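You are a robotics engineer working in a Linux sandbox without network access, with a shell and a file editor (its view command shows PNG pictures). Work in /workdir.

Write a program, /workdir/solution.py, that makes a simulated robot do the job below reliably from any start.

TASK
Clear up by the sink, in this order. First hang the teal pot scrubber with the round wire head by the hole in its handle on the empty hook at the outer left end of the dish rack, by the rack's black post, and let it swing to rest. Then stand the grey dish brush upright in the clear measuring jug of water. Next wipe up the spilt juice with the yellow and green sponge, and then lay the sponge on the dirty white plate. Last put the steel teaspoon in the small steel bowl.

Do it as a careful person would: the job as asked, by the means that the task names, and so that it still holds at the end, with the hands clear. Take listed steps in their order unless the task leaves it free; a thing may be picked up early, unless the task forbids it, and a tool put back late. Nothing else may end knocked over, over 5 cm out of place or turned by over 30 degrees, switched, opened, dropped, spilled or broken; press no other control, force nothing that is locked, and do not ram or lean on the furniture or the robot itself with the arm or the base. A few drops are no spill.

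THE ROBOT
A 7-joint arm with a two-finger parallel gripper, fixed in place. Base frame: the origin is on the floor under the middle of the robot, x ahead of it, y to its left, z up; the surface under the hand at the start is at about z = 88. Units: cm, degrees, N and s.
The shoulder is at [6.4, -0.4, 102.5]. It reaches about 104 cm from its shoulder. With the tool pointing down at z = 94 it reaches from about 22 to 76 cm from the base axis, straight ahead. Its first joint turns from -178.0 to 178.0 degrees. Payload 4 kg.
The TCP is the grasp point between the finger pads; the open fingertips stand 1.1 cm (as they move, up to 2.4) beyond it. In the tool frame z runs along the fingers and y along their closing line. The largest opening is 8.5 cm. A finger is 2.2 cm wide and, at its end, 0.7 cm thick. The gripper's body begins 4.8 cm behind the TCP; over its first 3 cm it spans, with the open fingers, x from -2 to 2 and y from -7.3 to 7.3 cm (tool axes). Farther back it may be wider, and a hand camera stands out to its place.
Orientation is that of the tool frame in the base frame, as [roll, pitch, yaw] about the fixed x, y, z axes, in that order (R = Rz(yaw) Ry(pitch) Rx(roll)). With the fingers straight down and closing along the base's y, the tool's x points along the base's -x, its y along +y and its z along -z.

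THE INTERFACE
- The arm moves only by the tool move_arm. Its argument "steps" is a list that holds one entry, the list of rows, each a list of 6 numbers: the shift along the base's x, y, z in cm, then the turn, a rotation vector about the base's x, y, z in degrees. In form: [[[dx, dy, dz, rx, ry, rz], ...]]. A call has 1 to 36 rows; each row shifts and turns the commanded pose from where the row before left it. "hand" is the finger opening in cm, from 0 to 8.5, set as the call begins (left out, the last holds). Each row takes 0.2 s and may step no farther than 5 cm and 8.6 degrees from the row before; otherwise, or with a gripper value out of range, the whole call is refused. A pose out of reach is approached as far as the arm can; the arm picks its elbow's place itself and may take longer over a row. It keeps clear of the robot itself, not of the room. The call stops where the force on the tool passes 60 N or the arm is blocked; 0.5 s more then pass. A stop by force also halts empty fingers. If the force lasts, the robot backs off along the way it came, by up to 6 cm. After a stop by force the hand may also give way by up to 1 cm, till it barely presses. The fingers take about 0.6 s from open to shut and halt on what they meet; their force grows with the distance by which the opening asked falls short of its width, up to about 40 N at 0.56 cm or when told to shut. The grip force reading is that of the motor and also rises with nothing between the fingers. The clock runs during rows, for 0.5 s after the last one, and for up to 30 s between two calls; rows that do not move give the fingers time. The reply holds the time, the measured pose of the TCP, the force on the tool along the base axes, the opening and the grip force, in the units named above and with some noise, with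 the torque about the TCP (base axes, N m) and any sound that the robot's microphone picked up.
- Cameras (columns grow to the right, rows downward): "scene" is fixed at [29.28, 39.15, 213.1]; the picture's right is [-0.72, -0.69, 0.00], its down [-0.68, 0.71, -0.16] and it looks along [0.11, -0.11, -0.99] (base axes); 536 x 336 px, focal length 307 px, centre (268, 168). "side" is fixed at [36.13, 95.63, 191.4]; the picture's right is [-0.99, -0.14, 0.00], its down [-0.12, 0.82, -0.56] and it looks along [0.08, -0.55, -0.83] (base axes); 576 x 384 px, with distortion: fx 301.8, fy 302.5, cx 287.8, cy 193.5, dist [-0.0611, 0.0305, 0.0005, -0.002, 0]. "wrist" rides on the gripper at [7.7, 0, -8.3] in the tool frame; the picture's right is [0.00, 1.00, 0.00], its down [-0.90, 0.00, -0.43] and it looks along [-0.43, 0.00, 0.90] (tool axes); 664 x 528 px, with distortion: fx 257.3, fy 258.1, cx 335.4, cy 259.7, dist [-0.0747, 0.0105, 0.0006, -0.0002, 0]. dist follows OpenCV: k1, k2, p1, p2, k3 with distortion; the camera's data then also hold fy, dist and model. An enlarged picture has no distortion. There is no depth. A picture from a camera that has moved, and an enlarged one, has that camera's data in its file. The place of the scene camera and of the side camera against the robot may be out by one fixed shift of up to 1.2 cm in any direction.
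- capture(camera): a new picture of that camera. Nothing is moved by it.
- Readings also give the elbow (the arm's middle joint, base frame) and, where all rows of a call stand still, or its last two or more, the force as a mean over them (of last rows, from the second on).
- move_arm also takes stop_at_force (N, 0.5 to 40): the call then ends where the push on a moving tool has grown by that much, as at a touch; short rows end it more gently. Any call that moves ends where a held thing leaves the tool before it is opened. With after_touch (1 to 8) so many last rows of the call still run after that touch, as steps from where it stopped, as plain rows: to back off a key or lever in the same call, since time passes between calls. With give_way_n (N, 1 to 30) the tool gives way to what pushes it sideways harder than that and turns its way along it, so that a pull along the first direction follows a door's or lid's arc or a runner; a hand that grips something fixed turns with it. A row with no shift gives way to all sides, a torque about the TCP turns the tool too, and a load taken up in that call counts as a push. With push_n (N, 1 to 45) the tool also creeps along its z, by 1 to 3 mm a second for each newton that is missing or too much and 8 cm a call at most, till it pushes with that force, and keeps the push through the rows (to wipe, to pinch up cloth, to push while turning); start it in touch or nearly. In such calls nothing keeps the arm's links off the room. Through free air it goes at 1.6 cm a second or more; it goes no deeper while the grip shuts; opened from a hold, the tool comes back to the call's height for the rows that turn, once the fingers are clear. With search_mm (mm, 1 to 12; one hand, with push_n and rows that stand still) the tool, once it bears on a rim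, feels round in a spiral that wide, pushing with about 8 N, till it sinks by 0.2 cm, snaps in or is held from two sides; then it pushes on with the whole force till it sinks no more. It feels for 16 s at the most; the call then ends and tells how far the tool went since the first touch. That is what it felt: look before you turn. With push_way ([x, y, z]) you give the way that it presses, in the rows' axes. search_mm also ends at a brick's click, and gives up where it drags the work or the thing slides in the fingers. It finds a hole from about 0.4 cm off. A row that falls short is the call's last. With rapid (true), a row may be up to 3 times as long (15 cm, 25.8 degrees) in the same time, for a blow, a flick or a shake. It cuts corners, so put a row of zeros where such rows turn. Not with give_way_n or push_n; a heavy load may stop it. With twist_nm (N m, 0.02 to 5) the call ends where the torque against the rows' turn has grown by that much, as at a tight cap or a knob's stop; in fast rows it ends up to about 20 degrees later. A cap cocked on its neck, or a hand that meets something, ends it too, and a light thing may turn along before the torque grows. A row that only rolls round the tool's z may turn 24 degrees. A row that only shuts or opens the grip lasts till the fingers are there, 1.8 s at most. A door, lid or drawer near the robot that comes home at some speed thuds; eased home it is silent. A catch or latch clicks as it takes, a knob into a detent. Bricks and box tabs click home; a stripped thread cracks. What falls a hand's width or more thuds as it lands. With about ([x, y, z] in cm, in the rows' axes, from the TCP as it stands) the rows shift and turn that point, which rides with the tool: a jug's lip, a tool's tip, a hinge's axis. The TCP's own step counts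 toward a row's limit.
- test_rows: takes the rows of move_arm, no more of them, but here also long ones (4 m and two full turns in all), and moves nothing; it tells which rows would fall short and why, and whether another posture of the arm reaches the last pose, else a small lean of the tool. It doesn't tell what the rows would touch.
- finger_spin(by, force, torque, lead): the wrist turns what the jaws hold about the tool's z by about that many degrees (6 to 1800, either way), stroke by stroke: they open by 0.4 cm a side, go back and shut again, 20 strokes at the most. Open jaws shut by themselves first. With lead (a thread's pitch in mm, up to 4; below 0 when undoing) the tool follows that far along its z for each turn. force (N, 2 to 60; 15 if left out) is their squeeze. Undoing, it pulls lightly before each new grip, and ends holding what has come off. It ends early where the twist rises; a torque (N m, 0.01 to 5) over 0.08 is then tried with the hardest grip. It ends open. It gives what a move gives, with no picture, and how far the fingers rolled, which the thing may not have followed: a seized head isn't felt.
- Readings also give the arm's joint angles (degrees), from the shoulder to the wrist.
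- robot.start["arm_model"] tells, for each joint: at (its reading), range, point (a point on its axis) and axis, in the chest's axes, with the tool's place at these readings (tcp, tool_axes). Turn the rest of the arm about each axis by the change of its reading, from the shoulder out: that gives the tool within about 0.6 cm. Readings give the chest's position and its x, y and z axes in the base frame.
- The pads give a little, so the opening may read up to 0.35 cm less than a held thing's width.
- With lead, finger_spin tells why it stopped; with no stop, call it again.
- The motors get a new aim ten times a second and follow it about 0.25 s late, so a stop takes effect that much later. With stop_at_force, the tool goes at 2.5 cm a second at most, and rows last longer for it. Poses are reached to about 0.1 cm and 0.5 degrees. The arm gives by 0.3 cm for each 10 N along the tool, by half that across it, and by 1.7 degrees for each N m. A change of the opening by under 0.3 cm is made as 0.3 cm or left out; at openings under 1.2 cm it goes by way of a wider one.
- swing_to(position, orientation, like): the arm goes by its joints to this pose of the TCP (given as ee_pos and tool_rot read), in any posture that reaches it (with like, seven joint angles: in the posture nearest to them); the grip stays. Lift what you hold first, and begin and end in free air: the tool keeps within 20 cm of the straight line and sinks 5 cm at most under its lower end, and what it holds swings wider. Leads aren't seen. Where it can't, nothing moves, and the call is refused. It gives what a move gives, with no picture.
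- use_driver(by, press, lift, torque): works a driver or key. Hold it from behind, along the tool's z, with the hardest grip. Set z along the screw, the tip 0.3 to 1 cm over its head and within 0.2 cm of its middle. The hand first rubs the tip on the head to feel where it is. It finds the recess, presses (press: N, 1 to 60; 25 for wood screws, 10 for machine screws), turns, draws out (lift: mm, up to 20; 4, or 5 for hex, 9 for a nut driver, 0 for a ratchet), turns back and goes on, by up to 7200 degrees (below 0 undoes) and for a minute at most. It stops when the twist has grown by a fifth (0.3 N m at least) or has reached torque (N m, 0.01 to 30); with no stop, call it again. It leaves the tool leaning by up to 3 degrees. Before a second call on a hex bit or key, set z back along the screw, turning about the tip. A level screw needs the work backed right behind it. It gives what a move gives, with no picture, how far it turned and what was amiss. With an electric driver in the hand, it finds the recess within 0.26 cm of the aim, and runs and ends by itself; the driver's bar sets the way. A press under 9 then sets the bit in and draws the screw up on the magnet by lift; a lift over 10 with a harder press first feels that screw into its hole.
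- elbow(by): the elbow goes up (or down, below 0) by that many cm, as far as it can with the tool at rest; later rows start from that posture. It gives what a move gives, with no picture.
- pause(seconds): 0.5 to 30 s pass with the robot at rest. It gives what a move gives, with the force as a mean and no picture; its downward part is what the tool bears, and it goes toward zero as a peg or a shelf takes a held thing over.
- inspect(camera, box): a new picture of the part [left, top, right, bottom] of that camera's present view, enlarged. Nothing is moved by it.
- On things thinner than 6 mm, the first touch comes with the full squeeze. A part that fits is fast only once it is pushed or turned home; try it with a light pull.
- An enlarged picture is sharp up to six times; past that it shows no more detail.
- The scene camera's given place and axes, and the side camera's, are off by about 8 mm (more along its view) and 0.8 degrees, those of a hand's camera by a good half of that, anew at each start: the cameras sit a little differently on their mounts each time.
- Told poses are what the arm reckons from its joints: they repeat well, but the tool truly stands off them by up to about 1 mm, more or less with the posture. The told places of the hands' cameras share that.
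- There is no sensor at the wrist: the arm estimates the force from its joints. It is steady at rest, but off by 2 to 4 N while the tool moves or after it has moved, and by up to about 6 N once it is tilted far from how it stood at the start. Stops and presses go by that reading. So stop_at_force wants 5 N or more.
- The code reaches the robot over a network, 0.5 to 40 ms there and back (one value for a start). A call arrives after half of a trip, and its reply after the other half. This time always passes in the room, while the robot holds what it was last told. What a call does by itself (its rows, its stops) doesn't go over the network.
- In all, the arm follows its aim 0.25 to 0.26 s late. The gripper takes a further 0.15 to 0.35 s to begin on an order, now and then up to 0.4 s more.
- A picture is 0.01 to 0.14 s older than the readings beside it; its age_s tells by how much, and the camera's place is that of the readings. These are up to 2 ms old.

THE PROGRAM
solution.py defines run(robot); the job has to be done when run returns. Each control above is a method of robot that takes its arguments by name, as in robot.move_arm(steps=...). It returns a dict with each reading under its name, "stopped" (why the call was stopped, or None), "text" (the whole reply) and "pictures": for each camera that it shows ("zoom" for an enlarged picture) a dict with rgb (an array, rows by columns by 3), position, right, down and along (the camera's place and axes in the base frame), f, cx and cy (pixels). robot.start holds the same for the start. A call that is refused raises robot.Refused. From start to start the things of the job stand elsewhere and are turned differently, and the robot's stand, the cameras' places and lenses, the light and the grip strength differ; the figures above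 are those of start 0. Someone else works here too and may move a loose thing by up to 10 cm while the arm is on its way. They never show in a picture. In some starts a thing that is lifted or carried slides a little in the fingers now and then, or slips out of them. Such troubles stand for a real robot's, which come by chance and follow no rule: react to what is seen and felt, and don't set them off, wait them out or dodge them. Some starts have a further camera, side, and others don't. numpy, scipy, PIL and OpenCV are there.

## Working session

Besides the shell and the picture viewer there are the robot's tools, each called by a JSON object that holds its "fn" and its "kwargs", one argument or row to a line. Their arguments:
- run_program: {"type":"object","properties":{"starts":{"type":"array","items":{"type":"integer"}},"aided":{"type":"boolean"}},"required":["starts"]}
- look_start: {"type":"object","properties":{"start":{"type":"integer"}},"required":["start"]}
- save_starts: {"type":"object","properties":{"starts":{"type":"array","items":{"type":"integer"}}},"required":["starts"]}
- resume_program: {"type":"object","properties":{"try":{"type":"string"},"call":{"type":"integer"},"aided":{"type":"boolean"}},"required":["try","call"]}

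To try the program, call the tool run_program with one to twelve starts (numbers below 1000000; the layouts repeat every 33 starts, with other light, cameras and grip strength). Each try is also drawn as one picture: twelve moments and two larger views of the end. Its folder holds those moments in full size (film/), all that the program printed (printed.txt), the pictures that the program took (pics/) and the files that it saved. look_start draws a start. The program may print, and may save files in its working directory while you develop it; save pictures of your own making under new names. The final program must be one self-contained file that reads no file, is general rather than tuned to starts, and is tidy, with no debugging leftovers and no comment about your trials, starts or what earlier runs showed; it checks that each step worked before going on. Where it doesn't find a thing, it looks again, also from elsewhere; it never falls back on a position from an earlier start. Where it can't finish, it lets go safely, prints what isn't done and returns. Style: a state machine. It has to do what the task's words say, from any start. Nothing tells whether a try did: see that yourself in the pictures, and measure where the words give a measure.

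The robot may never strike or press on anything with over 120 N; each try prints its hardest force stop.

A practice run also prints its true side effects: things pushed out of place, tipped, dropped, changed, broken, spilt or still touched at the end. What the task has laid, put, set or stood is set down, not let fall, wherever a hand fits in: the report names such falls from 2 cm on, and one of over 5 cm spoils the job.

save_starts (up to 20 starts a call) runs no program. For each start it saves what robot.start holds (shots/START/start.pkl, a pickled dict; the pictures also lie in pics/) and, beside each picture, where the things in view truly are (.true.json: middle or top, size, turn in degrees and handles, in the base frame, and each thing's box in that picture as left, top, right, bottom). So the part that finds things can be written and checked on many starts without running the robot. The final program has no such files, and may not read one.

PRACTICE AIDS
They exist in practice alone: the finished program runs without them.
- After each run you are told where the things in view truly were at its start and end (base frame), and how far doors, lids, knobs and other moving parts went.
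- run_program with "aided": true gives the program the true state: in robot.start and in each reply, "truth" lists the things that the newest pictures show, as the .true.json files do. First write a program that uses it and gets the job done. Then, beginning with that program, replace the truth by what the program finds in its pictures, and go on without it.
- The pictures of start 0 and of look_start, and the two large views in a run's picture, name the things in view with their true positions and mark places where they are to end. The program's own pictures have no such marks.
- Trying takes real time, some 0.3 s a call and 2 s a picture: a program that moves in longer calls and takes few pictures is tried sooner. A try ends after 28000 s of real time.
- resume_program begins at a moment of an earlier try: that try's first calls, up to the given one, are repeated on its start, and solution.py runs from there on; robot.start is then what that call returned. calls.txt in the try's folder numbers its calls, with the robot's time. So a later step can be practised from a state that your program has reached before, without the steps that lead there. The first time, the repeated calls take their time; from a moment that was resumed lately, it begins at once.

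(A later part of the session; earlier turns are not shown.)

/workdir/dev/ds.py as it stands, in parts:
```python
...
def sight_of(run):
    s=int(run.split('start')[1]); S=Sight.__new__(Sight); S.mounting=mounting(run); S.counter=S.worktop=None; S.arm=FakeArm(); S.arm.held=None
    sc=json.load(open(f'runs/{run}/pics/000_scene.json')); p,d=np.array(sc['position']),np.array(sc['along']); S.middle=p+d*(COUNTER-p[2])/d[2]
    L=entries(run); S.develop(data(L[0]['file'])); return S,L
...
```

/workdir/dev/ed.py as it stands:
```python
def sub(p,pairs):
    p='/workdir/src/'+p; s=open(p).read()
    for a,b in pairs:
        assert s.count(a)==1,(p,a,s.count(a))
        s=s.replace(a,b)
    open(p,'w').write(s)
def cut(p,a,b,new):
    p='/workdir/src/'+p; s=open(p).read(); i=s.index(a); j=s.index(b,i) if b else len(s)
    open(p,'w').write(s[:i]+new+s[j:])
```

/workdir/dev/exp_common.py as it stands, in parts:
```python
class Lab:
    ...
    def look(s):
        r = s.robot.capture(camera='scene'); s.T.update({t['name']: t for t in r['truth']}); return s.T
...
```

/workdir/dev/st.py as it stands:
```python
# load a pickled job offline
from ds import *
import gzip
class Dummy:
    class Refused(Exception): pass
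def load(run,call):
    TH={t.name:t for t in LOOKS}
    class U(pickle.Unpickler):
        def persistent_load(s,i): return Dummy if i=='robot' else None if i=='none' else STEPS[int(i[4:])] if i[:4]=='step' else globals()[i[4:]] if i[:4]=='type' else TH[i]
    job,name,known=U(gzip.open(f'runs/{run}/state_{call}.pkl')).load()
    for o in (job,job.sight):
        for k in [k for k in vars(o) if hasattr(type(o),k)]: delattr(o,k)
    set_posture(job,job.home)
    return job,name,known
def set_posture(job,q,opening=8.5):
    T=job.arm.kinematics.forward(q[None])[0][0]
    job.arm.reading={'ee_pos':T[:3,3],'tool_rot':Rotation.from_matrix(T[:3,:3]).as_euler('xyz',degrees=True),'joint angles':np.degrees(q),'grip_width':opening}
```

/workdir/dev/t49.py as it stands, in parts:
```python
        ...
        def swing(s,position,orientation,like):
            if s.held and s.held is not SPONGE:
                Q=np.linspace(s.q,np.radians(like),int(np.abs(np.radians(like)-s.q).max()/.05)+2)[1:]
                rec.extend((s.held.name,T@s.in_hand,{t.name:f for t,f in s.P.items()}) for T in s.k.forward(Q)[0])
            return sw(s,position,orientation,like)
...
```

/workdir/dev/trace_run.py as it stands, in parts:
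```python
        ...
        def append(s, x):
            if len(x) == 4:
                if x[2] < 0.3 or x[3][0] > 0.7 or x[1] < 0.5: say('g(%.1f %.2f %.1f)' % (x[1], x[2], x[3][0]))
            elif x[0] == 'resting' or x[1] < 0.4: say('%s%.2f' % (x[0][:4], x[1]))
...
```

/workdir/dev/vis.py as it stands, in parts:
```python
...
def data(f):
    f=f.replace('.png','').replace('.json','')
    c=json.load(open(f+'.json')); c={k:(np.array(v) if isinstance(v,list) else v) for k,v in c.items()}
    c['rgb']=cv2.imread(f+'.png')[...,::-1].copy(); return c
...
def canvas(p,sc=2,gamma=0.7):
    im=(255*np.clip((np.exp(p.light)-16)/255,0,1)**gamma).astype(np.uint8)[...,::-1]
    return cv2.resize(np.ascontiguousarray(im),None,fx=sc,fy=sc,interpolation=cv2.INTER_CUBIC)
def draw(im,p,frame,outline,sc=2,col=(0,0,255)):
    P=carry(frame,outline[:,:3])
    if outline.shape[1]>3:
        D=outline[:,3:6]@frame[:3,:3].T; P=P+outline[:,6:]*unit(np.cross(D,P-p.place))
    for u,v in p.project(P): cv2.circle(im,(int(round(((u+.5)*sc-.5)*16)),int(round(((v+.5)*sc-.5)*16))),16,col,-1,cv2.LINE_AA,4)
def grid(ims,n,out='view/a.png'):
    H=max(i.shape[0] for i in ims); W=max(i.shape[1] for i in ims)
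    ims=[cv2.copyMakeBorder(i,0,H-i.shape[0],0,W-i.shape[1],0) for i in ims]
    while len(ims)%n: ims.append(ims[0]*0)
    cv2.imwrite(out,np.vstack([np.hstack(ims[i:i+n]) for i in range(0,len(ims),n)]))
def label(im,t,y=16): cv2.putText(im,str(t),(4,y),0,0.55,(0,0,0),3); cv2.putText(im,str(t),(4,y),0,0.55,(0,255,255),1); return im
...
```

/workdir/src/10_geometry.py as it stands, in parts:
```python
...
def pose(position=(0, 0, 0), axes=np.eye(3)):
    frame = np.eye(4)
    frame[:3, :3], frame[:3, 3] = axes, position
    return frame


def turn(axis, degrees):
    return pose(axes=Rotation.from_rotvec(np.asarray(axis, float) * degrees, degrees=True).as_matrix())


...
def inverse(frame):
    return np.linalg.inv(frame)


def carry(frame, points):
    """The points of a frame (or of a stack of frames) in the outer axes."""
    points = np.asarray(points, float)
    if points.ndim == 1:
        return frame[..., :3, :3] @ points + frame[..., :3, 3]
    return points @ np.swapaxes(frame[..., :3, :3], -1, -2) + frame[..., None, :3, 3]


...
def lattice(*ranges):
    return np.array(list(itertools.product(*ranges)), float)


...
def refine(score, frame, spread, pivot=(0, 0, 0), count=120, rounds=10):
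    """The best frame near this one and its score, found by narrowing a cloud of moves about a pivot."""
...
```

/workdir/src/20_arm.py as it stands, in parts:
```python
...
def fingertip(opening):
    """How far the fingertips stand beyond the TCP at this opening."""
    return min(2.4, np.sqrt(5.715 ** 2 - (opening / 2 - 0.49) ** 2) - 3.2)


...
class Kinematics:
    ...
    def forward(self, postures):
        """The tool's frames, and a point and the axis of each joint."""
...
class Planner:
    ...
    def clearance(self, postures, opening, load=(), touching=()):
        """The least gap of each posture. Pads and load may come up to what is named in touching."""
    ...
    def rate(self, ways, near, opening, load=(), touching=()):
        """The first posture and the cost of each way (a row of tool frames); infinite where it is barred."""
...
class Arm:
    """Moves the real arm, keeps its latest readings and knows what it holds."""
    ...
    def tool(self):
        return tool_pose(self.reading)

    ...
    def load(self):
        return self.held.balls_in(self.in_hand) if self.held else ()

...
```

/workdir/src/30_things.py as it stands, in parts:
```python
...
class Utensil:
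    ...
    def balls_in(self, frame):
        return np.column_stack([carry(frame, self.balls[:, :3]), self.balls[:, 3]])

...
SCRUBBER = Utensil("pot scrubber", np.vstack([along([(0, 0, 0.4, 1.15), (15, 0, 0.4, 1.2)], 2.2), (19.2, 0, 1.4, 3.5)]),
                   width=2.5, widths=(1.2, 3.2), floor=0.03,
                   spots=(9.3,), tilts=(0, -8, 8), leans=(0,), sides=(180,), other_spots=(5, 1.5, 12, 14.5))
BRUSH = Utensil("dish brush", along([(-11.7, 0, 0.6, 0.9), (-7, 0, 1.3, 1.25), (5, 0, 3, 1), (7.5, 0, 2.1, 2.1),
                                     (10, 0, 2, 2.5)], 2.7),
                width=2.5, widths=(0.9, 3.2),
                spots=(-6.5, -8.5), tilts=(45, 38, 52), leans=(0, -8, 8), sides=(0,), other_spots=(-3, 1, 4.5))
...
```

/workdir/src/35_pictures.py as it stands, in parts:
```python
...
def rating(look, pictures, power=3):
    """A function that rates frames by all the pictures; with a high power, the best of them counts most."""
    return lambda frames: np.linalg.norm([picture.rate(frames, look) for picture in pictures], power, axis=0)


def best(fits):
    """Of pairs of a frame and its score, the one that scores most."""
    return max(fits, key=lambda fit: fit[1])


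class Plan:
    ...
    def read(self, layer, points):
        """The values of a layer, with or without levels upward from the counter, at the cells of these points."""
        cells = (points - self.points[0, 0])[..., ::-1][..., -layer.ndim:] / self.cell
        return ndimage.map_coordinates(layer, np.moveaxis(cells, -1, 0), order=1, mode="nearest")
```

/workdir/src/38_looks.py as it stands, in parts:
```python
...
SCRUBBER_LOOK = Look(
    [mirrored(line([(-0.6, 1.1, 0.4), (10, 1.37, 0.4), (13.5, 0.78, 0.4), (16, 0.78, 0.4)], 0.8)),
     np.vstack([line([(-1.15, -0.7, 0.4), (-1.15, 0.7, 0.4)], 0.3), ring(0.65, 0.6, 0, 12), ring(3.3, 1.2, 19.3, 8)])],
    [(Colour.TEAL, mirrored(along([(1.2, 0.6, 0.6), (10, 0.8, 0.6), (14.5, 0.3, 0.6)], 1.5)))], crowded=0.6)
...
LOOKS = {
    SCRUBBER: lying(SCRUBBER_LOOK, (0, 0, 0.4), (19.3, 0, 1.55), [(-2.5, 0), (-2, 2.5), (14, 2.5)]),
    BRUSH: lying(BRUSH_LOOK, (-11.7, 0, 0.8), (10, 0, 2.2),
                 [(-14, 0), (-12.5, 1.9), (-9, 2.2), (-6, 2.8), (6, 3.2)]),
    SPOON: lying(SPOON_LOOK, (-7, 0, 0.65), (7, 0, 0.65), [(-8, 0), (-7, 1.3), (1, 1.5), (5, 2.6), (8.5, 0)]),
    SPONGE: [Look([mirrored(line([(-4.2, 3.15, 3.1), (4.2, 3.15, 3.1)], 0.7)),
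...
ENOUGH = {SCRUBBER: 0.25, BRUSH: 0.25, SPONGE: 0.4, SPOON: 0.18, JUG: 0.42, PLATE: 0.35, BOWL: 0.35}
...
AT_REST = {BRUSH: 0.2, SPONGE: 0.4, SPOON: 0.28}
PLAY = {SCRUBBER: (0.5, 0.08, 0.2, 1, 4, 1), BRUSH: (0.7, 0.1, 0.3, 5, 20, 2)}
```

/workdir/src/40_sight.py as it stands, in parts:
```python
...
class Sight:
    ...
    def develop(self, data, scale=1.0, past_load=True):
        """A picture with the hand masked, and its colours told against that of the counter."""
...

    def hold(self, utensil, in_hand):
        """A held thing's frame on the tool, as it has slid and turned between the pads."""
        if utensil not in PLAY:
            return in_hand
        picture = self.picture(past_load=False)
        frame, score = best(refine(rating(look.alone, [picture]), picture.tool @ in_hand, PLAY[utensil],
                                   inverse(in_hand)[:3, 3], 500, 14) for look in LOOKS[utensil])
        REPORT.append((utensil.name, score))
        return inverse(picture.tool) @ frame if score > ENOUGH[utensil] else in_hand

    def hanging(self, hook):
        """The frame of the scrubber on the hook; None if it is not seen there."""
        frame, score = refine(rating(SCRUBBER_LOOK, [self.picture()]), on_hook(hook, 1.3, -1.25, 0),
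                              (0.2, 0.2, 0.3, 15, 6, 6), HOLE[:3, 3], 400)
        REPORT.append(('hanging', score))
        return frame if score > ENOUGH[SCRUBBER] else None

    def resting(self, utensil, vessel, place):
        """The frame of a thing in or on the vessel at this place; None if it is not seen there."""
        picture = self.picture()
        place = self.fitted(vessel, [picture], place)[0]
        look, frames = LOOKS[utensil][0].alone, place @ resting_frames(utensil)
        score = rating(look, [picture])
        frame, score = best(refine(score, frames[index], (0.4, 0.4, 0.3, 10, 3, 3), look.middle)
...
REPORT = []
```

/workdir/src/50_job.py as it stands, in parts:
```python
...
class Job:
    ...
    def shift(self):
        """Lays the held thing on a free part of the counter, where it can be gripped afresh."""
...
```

```bash
cd /workdir; cat > solution.py <<'E'
import numpy as np
def run(robot):
    r=robot.start; print(np.round(r['ee_pos'],1),np.round(r['tool_rot']),np.round(r['joint angles'],1),r['grip_width'],np.round(r['ft_force'],1))
    for c in ('wrist','scene'):
        for t in robot.capture(camera=c).get('truth',[]):
            if t['name'] in('pot scrubber','measuring jug'): print(t)
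E
python - <<'E'
import json,numpy as np
np.set_printoptions(precision=1,suppress=True,linewidth=200)
for t in json.load(open('runs/038_start126/trail.json')):
    if 33<=t['call']<=43: print(t['call'],t['name'],np.array(t.get('q',[])),np.array(t.get('f',[])),t.get('opening'))
E
grep -h -A0 -o '"name": "measuring jug"[^}]*' shots/27/pics/*.true.json | head -2
```

```text
33 move_arm [  21.6   13.9    2.2  120.3   -1.2   45.9 -108.8] [ 1.7  0.7 -0.4] 2.4
34 pause [  21.6   13.9    2.2  120.3   -1.2   45.9 -108.8] [ 1.7  0.5 -0.2] 2.4
35 move_arm [  21.9    8.3    2.4  114.    -0.7   57.6 -109.3] [ 1.9 -0.6 -2.5] 2.4
37 swing_to [ 21.7   0.8  -3.5 123.5 -19.4  34.6 -70.1] [ 2.4 -1.1 -2.2] 2.4
38 swing_to [ 23.6  -8.  -10.8 129.8 -35.1  12.  -32.2] [ 1.3 -0.6 -3. ] 2.4
39 swing_to [ 22.3 -18.8 -22.1 133.9 -55.   -8.7   9.7] [ 4.  -0.6 -1.1] 2.4
40 swing_to [ 20.9 -16.1 -27.5 135.1 -57.5 -22.8  32.8] [ 3.   1.  -0.9] 2.4
41 swing_to [  7.2   4.8 -13.9 118.3 -47.8 -27.5  35.1] [ 3.3 -0.9 -0.1] 2.4
42 swing_to [ 11.1  28.6   1.4 105.9 -31.  -34.   21.1] [ 2.5 -1.2  0.5] 2.4
"name": "measuring jug", "centre": [55.9, 8.6, 95.2], "size": [17.3, 12.0, 14.5], "yaw": 92.0, "tilt": 0, "foot_top_z": [88.0, 102.5], "handles": [[55.6, 16.7, 96.0]], "box": [236, 110, 259, 156]
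--
```

{"fn": "resume_program", "kwargs": {
  "try": "037_start126",
  "call": 37,
  "aided": true
}}

```text
start 126: the program ran to its end; ended at 67 s after 2 calls; force stops 0; side effects: scrubber is still touched; sponge was laid on the spill, not wiped over it; picture: runs/039_start126/film.png
truly, at the start (base frame, cm): pot scrubber middle [36.5, 12.9, 89.4], turned 0.0 degrees; can opener hook top [86.0, 3.0, 116.7], turned -90.0 degrees; dish brush middle [62.5, 42.2, 90.0], turned 1.0 degrees; sponge middle [57.9, 57.2, 89.6]; lunch plate middle [34.8, 52.9, 89.0], turned 86.0 degrees; teaspoon middle [29.8, 38.9, 88.7], turned 180.0 degrees; steel bowl middle [81.5, -10.0, 90.7], turned -90.0 degrees; plastic beaker middle [64.5, 24.6, 97.7], turned -90.0 degrees
truly, at the end (base frame, cm): pot scrubber middle [45.7, 5.7, 110.1], turned 64.0 degrees; can opener hook top [86.0, 3.0, 116.7], turned -90.0 degrees; dish brush middle [62.5, 42.2, 90.0], turned 1.0 degrees; sponge middle [57.9, 57.2, 89.6]; lunch plate middle [34.8, 52.9, 89.0], turned 86.0 degrees; teaspoon middle [29.8, 38.9, 88.7], turned 180.0 degrees; steel bowl middle [81.5, -10.0, 90.7], turned -90.0 degrees; measuring jug middle [58.0, 10.1, 96.1], turned 96.0 degrees; plastic beaker middle [64.5, 24.6, 97.7], turned -90.0 degrees; salt spoon middle [72.1, 15.7, 97.6], turned -115.0 degrees; plastic beaker middle [64.5, 24.6, 94.3], turned -90.0 degrees; salt jar lid middle [72.1, 15.7, 98.3], turned -90.0 degrees; sugar jar lid middle [71.7, 22.7, 98.1], turned -90.0 degrees; salt jar middle [72.1, 15.7, 93.2], turned -90.0 degrees; sugar jar middle [71.7, 22.7, 93.2], turned -90.0 degrees; cutlery drawer middle [46.7, 25.0, 75.2], slid to 0.0 (shut 0.0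, open 42.0)
truly, parts that move: cutlery drawer slides from 0 (shut) to 420 (open) mm: 0 at the start, 0 to 0 on the way, 0 at the end; utensil drawer slides from 0 (shut) to 420 (open) mm: 0 at the start, 0 to 0 on the way, 0 at the end
[ 41.3   6.  113.2] [-159.  -59.  -31.] [  16.6  -23.5  -18.4  137.    66.6   33.9 -103.7] 2.47 [ 2.1 -1.9  0.9]
{'name': 'pot scrubber', 'centre': [45.7, 5.8, 110.1], 'size': [6.8, 3.1, 23.7], 'yaw': 64.0, 'tilt': 52, 'foot_top_z': [100.3, 119.8]}
{'name': 'measuring jug', 'centre': [58.0, 10.1, 96.1], 'size': [17.3, 12.0, 14.5], 'yaw': 96.0, 'tilt': 17, 'foot_top_z': [86.2, 105.9], 'handles': [[57.3, 18.1, 95.4]]}
{'name': 'pot scrubber', 'centre': [45.7, 5.7, 110.1], 'size': [6.8, 3.1, 23.7], 'yaw': 64.0, 'tilt': 52, 'foot_top_z': [100.3, 119.8]}
{'name': 'measuring jug', 'centre': [58.0, 10.1, 96.1], 'size': [17.3, 12.0, 14.5], 'yaw': 96.0, 'tilt': 17, 'foot_top_z': [86.2, 105.9], 'handles': [[57.3, 18.1, 95.4]]}
```

{"fn": "resume_program", "kwargs": {
  "try": "037_start126",
  "call": 36,
  "aided": true
}}

```text
start 126: the program ran to its end; ended at 65 s after 2 calls; force stops 0; side effects: scrubber is still touched; sponge was laid on the spill, not wiped over it; picture: runs/040_start126/film.png
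truly, at the start (base frame, cm): pot scrubber middle [36.5, 12.9, 89.4], turned 0.0 degrees; can opener hook top [86.0, 3.0, 116.7], turned -90.0 degrees; dish brush middle [62.5, 42.2, 90.0], turned 1.0 degrees; sponge middle [57.9, 57.2, 89.6]; lunch plate middle [34.8, 52.9, 89.0], turned 86.0 degrees; teaspoon middle [29.8, 38.9, 88.7], turned 180.0 degrees; steel bowl middle [81.5, -10.0, 90.7], turned -90.0 degrees; plastic beaker middle [64.5, 24.6, 97.7], turned -90.0 degrees
truly, at the end (base frame, cm): pot scrubber middle [40.6, 4.2, 100.5], turned 29.0 degrees; can opener hook top [86.0, 3.0, 116.7], turned -90.0 degrees; dish brush middle [62.5, 42.2, 90.0], turned 1.0 degrees; sponge middle [57.9, 57.2, 89.6]; lunch plate middle [34.8, 52.9, 89.0], turned 86.0 degrees; teaspoon middle [29.8, 38.9, 88.7], turned 180.0 degrees; steel bowl middle [81.5, -10.0, 90.7], turned -90.0 degrees; measuring jug middle [55.9, 8.6, 95.2], turned 92.0 degrees; plastic beaker middle [64.5, 24.6, 97.7], turned -90.0 degrees; plastic beaker middle [64.5, 24.6, 94.3], turned -90.0 degrees; salt spoon middle [72.1, 15.7, 97.6], turned -115.0 degrees; salt jar lid middle [72.1, 15.7, 98.3], turned -90.0 degrees; cutlery drawer middle [46.7, 25.0, 75.2], slid to 0.0 (shut 0.0, open 42.0); salt jar middle [72.1, 15.7, 93.2], turned -90.0 degrees; sugar jar lid middle [71.7, 22.7, 98.1], turned -90.0 degrees; sugar jar middle [71.7, 22.7, 93.2], turned -90.0 degrees
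truly, parts that move: cutlery drawer slides from 0 (shut) to 420 (open) mm: 0 at the start, 0 to 0 on the way, 0 at the end; utensil drawer slides from 0 (shut) to 420 (open) mm: 0 at the start, 0 to 0 on the way, 0 at the end
[ 37.6   4.6 105. ] [-158.  -32.  -54.] [ 16.5 -16.6 -13.7 131.2  34.7  42.8 -99.3] 2.47 [ 0.4 -1.  -1.2]
{'name': 'pot scrubber', 'centre': [40.6, 4.2, 100.5], 'size': [6.8, 3.1, 23.7], 'yaw': 29.0, 'tilt': 30, 'foot_top_z': [88.4, 112.6]}
{'name': 'measuring jug', 'centre': [55.9, 8.6, 95.2], 'size': [17.3, 12.0, 14.5], 'yaw': 92.0, 'tilt': 0, 'foot_top_z': [88.0, 102.5], 'handles': [[55.6, 16.7, 96.0]]}
{'name': 'pot scrubber', 'centre': [40.6, 4.2, 100.5], 'size': [6.8, 3.1, 23.7], 'yaw': 29.0, 'tilt': 30, 'foot_top_z': [88.4, 112.6]}
{'name': 'measuring jug', 'centre': [55.9, 8.6, 95.2], 'size': [17.3, 12.0, 14.5], 'yaw': 92.0, 'tilt': 0, 'foot_top_z': [88.0, 102.5], 'handles': [[55.6, 16.7, 96.0]]}
```

```bash
cd /workdir; ls runs/039_start126/pics runs/04*/pics; python - <<'E'
import cv2,numpy as np,glob
ims=[]
for r in ('040','039'):
    ims.append(np.hstack([cv2.resize(cv2.imread(sorted(glob.glob(f'runs/{r}_start126/pics/*{c}.png'))[-1]),s) for c,s in(('wrist',(553,440)),('scene',(702,440)))]))
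cv2.imwrite('view/a.png',np.vstack(ims))
E
```

```text
runs/039_start126/pics:
048_wrist.json
048_wrist.png
049_scene.json
049_scene.png

runs/040_start126/pics:
047_wrist.json
047_wrist.png
048_scene.json
048_scene.png
```

View /workdir/view/a.png

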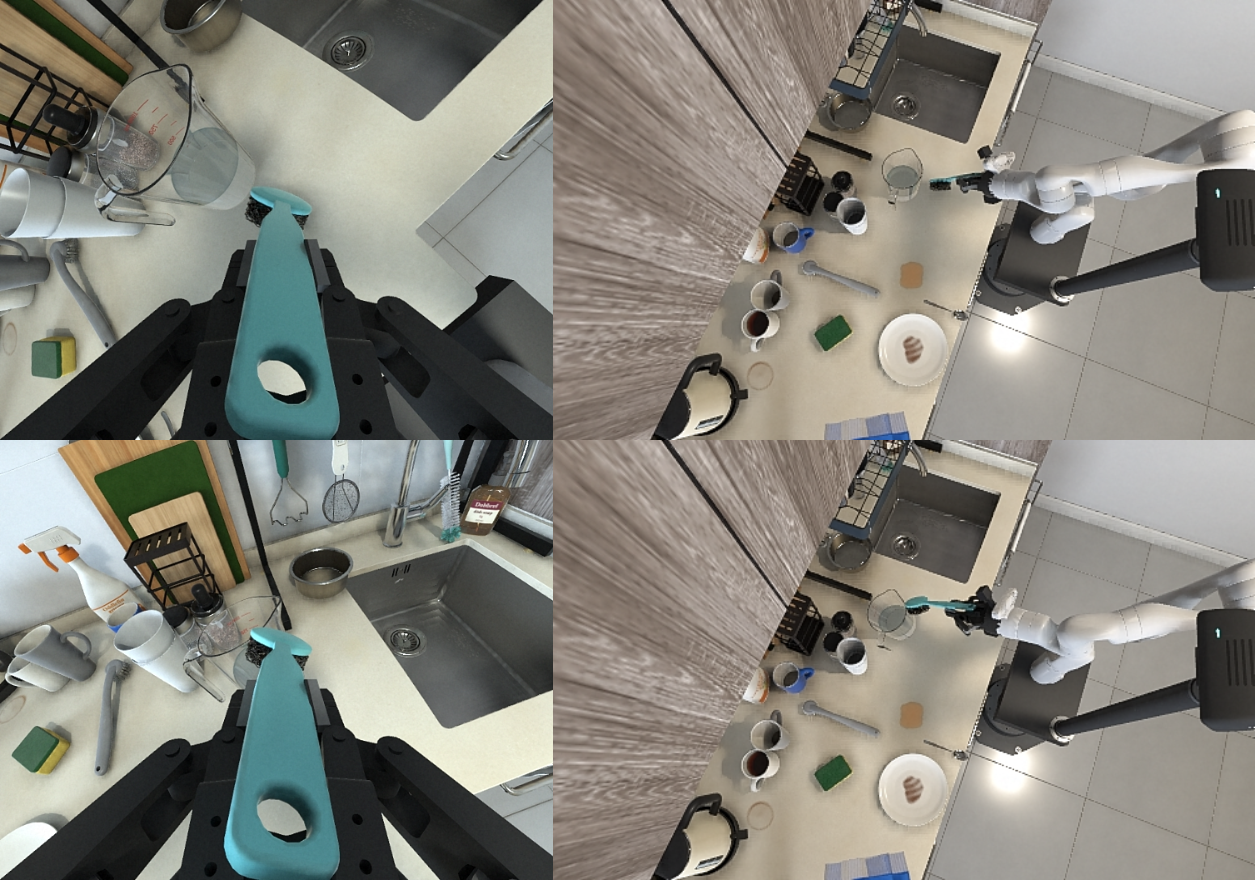

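```bash
cd /workdir; (cat src/*.py; cat <<'E'
def run(robot):
    arm=Arm(robot); q0=arm.posture; q1=np.radians([16.5,-16.6,-13.7,131.2,34.7,42.8,-99.3]); print(np.degrees(q0).round(1))
    for q in np.linspace(q0,q1,6)[1:]:
        arm.swing(q); r=arm.reading
        t=[t for t in robot.capture(camera='wrist').get('truth',[]) if t['name']=='pot scrubber'][0]
        print(np.round(r['ee_pos'],1),np.round(r['tool_rot']),r['grip_width'],r['finger_force'],np.round(r['ft_force'],1),t['centre'],t['tilt'],t['foot_top_z'],carry(inverse(arm.tool),t['centre']).round(1))
E
) > solution.py
```

```text
(no output)
```

{"fn": "resume_program", "kwargs": {
  "try": "037_start126",
  "call": 35,
  "aided": true
}}

```text
start 126: the program crashed; ended at 64 s after 1 calls; force stops 1, the hardest at 70 N; side effects: scrubber is still touched; sponge was laid on the spill, not wiped over it; picture: runs/041_start126/film.png
truly, at the start (base frame, cm): pot scrubber middle [36.5, 12.9, 89.4], turned 0.0 degrees; can opener hook top [86.0, 3.0, 116.7], turned -90.0 degrees; dish brush middle [62.5, 42.2, 90.0], turned 1.0 degrees; sponge middle [57.9, 57.2, 89.6]; lunch plate middle [34.8, 52.9, 89.0], turned 86.0 degrees; teaspoon middle [29.8, 38.9, 88.7], turned 180.0 degrees; steel bowl middle [81.5, -10.0, 90.7], turned -90.0 degrees; plastic beaker middle [64.5, 24.6, 97.7], turned -90.0 degrees
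truly, at the end (base frame, cm): pot scrubber middle [45.7, 12.3, 89.5], turned 47.0 degrees; can opener hook top [86.0, 3.0, 116.7], turned -90.0 degrees; dish brush middle [62.5, 42.2, 90.0], turned 1.0 degrees; jug top [59.8, 9.6, 88.4], turned 92.0 degrees; sponge middle [57.9, 57.2, 89.6]; lunch plate middle [34.8, 52.9, 89.0], turned 86.0 degrees; teaspoon middle [29.8, 38.9, 88.7], turned 180.0 degrees; steel bowl middle [81.5, -10.0, 90.7], turned -90.0 degrees; measuring jug middle [59.7, 11.0, 95.2], turned 92.0 degrees; cutlery drawer middle [46.7, 25.0, 75.2], slid to 0.0 (shut 0.0, open 42.0); plastic beaker middle [64.5, 24.6, 94.3], turned -90.0 degrees; plastic beaker middle [64.5, 24.6, 97.7], turned -90.0 degrees; salt jar middle [72.1, 15.7, 93.2], turned -90.0 degrees; salt jar lid middle [72.1, 15.7, 98.3], turned -90.0 degrees; sugar jar middle [71.7, 22.7, 93.2], turned -90.0 degrees; salt spoon middle [72.1, 15.7, 97.6], turned -115.0 degrees
truly, parts that move: cutlery drawer slides from 0 (shut) to 420 (open) mm: 0 at the start, 0 to 0 on the way, 0 at the end; utensil drawer slides from 0 (shut) to 420 (open) mm: 0 at the start, 0 to 0 on the way, 0 at the end
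[ 2.060e+01  8.400e+00  5.000e-01  1.141e+02 -1.000e-01  5.730e+01
 -1.097e+02]
Traceback (most recent call last):
  File "solution.py", line 1782, in run
    arm.swing(q); r=arm.reading
    ~~~~~~~~~^^^
  File "solution.py", line 511, in swing
    raise Trouble(f"the arm was stopped: {self.reading['stopped']}")
<run_path>.Trouble: the arm was stopped: the force on the tool passed its limit at 70 N (the readings are from after the stop); the commanded pose is now the measured one
```

```bash
cd /workdir/dev; export OMP_NUM_THREADS=1 OPENBLAS_NUM_THREADS=1; cat > t54.py <<'E'
from st import *
job,name,known=load('038_start126',36); K=job.arm.kinematics
q0=np.radians([20.6,8.4,.5,114.1,-.1,57.3,-109.7]); q1=np.radians([16.5,-16.6,-13.7,131.2,34.7,42.8,-99.3])
Q=np.linspace(q0,q1,11); F=K.forward(Q)[0]
for q,f in zip(Q,F):
    b=SCRUBBER.balls_in(f@job.arm.in_hand); print(f[:3,3],'head',b[-1,:3],'low',(b[:,2]-b[:,3]).min().round(1),job.planner.clearance(q[None],2.5,job.arm.load).round(1))
pickle.dump(vars(K),open('dev/K126.pkl','wb'))
E
python t54.py; cd ..; python - <<'E'
s=open('solution.py').read().replace("arm=Arm(robot); q0","arm=Arm(robot); print('model at',robot.start['arm_model']['at']); vars(arm.kinematics).update(__import__('pickle').load(open('/workdir/dev/K126.pkl','rb'))); q0")
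open('solution.py','w').write(s)
E
```

```text
[36.74 11.44 96.26] head [36.63 21.54 95.07] low 91.6 [3.6]
[36.72 10.4  96.93] head [36.   20.43 95.39] low 91.9 [3.9]
[36.76  9.43 97.63] head [35.44 19.32 95.71] low 92.2 [4.1]
[36.85  8.52 98.39] head [34.96 18.23 96.03] low 92.5 [4.3]
[36.97  7.69 99.2 ] head [34.55 17.15 96.36] low 92.9 [4.7]
[ 37.11   6.95 100.06] head [34.21 16.1  96.7 ] low 93.2 [5.2]
[ 37.25   6.29 100.97] head [33.92 15.07 97.06] low 93.6 [5.6]
[ 37.39   5.72 101.92] head [33.69 14.07 97.45] low 93.9 [5.9]
[ 37.51   5.25 102.92] head [33.5  13.1  97.85] low 94.4 [6.4]
[ 37.59   4.88 103.96] head [33.36 12.18 98.29] low 94.8 [6.8]
[ 37.63   4.6  105.02] head [33.24 11.29 98.74] low 95.2 [7.2]
```

{"fn": "resume_program", "kwargs": {
  "try": "037_start126",
  "call": 35,
  "aided": true
}}

```text
start 126: the program ran to its end; ended at 67 s after 10 calls; force stops 0; side effects: scrubber is still touched; sponge was laid on the spill, not wiped over it; picture: runs/042_start126/film.png
truly, at the start (base frame, cm): pot scrubber middle [36.5, 12.9, 89.4], turned 0.0 degrees; can opener hook top [86.0, 3.0, 116.7], turned -90.0 degrees; dish brush middle [62.5, 42.2, 90.0], turned 1.0 degrees; sponge middle [57.9, 57.2, 89.6]; lunch plate middle [34.8, 52.9, 89.0], turned 86.0 degrees; teaspoon middle [29.8, 38.9, 88.7], turned 180.0 degrees; steel bowl middle [81.5, -10.0, 90.7], turned -90.0 degrees; plastic beaker middle [64.5, 24.6, 97.7], turned -90.0 degrees
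truly, at the end (base frame, cm): pot scrubber middle [38.7, 5.4, 101.1], turned 37.0 degrees; can opener hook top [86.0, 3.0, 116.7], turned -90.0 degrees; dish brush middle [62.5, 42.2, 90.0], turned 1.0 degrees; sponge middle [57.9, 57.2, 89.6]; lunch plate middle [34.8, 52.9, 89.0], turned 86.0 degrees; teaspoon middle [29.8, 38.9, 88.7], turned 180.0 degrees; steel bowl middle [81.5, -10.0, 90.7], turned -90.0 degrees; measuring jug middle [55.9, 8.6, 95.2], turned 92.0 degrees; plastic beaker middle [64.5, 24.6, 97.7], turned -90.0 degrees; plastic beaker middle [64.5, 24.6, 94.3], turned -90.0 degrees; salt spoon middle [72.1, 15.7, 97.6], turned -115.0 degrees; salt jar lid middle [72.1, 15.7, 98.3], turned -90.0 degrees; cutlery drawer middle [46.7, 25.0, 75.2], slid to 0.0 (shut 0.0, open 42.0); salt jar middle [72.1, 15.7, 93.2], turned -90.0 degrees; sugar jar lid middle [71.7, 22.7, 98.1], turned -90.0 degrees; sugar jar middle [71.7, 22.7, 93.2], turned -90.0 degrees
truly, parts that move: cutlery drawer slides from 0 (shut) to 420 (open) mm: 0 at the start, 0 to 0 on the way, 0 at the end
model at [55.32, 18.06, 3.76, 49.01, -1.22, 112.83, 127.69]
[ 2.060e+01  8.400e+00  5.000e-01  1.141e+02 -1.000e-01  5.730e+01
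 -1.097e+02]
[36.8  9.4 97.7] [-174.   -4.  -82.] 2.4 20.6 [-0.2 -0.4 -2.2] [36.6, 10.9, 96.5] 87 [93.9, 99.1] [-1.6  0.1  1. ]
[37.   7.7 99.2] [-169.   -9.  -75.] 2.4 20.9 [ 1.3 -0.8 -2.2] [36.8, 9.0, 98.0] 82 [94.1, 101.9] [-1.5 -0.   1. ]
[ 37.3   6.3 101. ] [-164.  -16.  -68.] 2.4 20.8 [ 0.1 -0.4 -2.5] [37.1, 7.5, 99.7] 75 [94.3, 105.1] [-1.5  0.   1. ]
[ 37.5   5.2 103. ] [-160.  -23.  -61.] 2.52 20.8 [ 2.2 -0.1 -1.5] [38.3, 6.3, 99.1] 25 [87.1, 111.1] [-2.  -0.   3.6]
[ 37.6   4.6 105. ] [-158.  -32.  -54.] 2.52 21.1 [-0.1 -0.8 -2.6] [38.7, 5.4, 101.1] 19 [88.8, 113.5] [-2.1  0.   3.6]
```

```bash
cd /workdir/dev; export OMP_NUM_THREADS=1 OPENBLAS_NUM_THREADS=1; python - <<'E'
from ed import *
cut('40_sight.py','    def hold(self, utensil, in_hand):','    def hanging(self, hook):','''    def hold(self, utensil, in_hand):
        """A held thing's frame on the tool, as it has slid and turned between the pads."""
        if utensil not in PLAY:
            return in_hand
        picture, looks = self.picture(past_load=False), [replace(look.alone, flat=False) for look in LOOKS[utensil]]
        pads = Z * (fingertip(self.arm.opening) - 1)

        def fit(look, guess):
            return refine(rating(look, [picture]), picture.tool @ guess, PLAY[utensil], carry(inverse(guess), pads),
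                          500, 14)

        frame, score = best(fit(look, in_hand) for look in looks)
        REPORT.append((utensil.name, score))
        if score < HELD_PLAINLY[utensil]:
            swung = np.array([pose(pads) @ turn(Y, angle) @ pose(-pads) @ in_hand @ shift(slide)
                              for angle, slide in lattice(range(-90, 91, 3), np.arange(-3, 3.1, 0.5))])
            other, more = best(fit(look, swung[np.argmax(picture.rate(picture.tool @ swung, look))]) for look in looks)
            REPORT.append(('wide', more))
            if more > 1.3 * score:
                frame, score = other, more
        return inverse(picture.tool) @ frame if score > ENOUGH[utensil] else in_hand

''')
sub('38_looks.py',[("PLAY = {","HELD_PLAINLY = {SCRUBBER: 0.55, BRUSH: 0.4}\nPLAY = {")])
E
cat > t55.py <<'E'
from st import *
job,name,known=load('038_start126',36); S,_=sight_of('038_start126'); ims=[]
fs=[f'runs/037_start126/pics/{n}_wrist.png' for n in('043','051','062')]+sorted(glob.glob('runs/04[02]_start126/pics/*wrist.png'))+glob.glob('runs/039_start126/pics/*wrist.png')
for f in fs:
    S.arm.opening=2.45; S.arm.held=None; p=S.develop(data(f),past_load=False); S.picture=lambda past_load:p; REPORT.clear(); t=time.time()
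    G=S.hold(SCRUBBER,job.arm.in_hand); d=G@inverse(job.arm.in_hand)
    txt=' '.join('%.2f'%x[1] for x in REPORT)+' '+str(Rotation.from_matrix(d[:3,:3]).as_rotvec(degrees=True).round()); print(f,txt,round(time.time()-t,1))
    im=canvas(p,1,.8)
    for o in SCRUBBER_LOOK.outlines: draw(im,p,p.tool@G,o,1)
    ims.append(label(im[:,180:490].copy(),txt))
grid(ims,5)
E
python t55.py
```

```text
runs/037_start126/pics/043_wrist.png 0.77 [ 1. -1.  0.] 0.2
runs/037_start126/pics/051_wrist.png 0.15 0.22 [ 0. -0.  0.] 0.5
runs/037_start126/pics/062_wrist.png 0.32 0.57 [-11.  29.   4.] 0.5
runs/040_start126/pics/047_wrist.png 0.11 0.31 [ 0. 80.  0.] 0.6
runs/042_start126/pics/045_wrist.png 0.77 [ 1. -1.  0.] 0.2
runs/042_start126/pics/047_wrist.png 0.72 [ 1. -0.  0.] 0.3
runs/042_start126/pics/049_wrist.png 0.72 [ 1.  0. -0.] 0.2
runs/042_start126/pics/051_wrist.png 0.75 [ 1.  1. -0.] 0.2
runs/042_start126/pics/053_wrist.png 0.06 0.34 [-4. 56.  5.] 0.5
runs/042_start126/pics/056_wrist.png 0.07 0.56 [ 7. 53. -3.] 0.5
runs/039_start126/pics/048_wrist.png 0.13 0.30 [ 1. 79. -1.] 0.5
```

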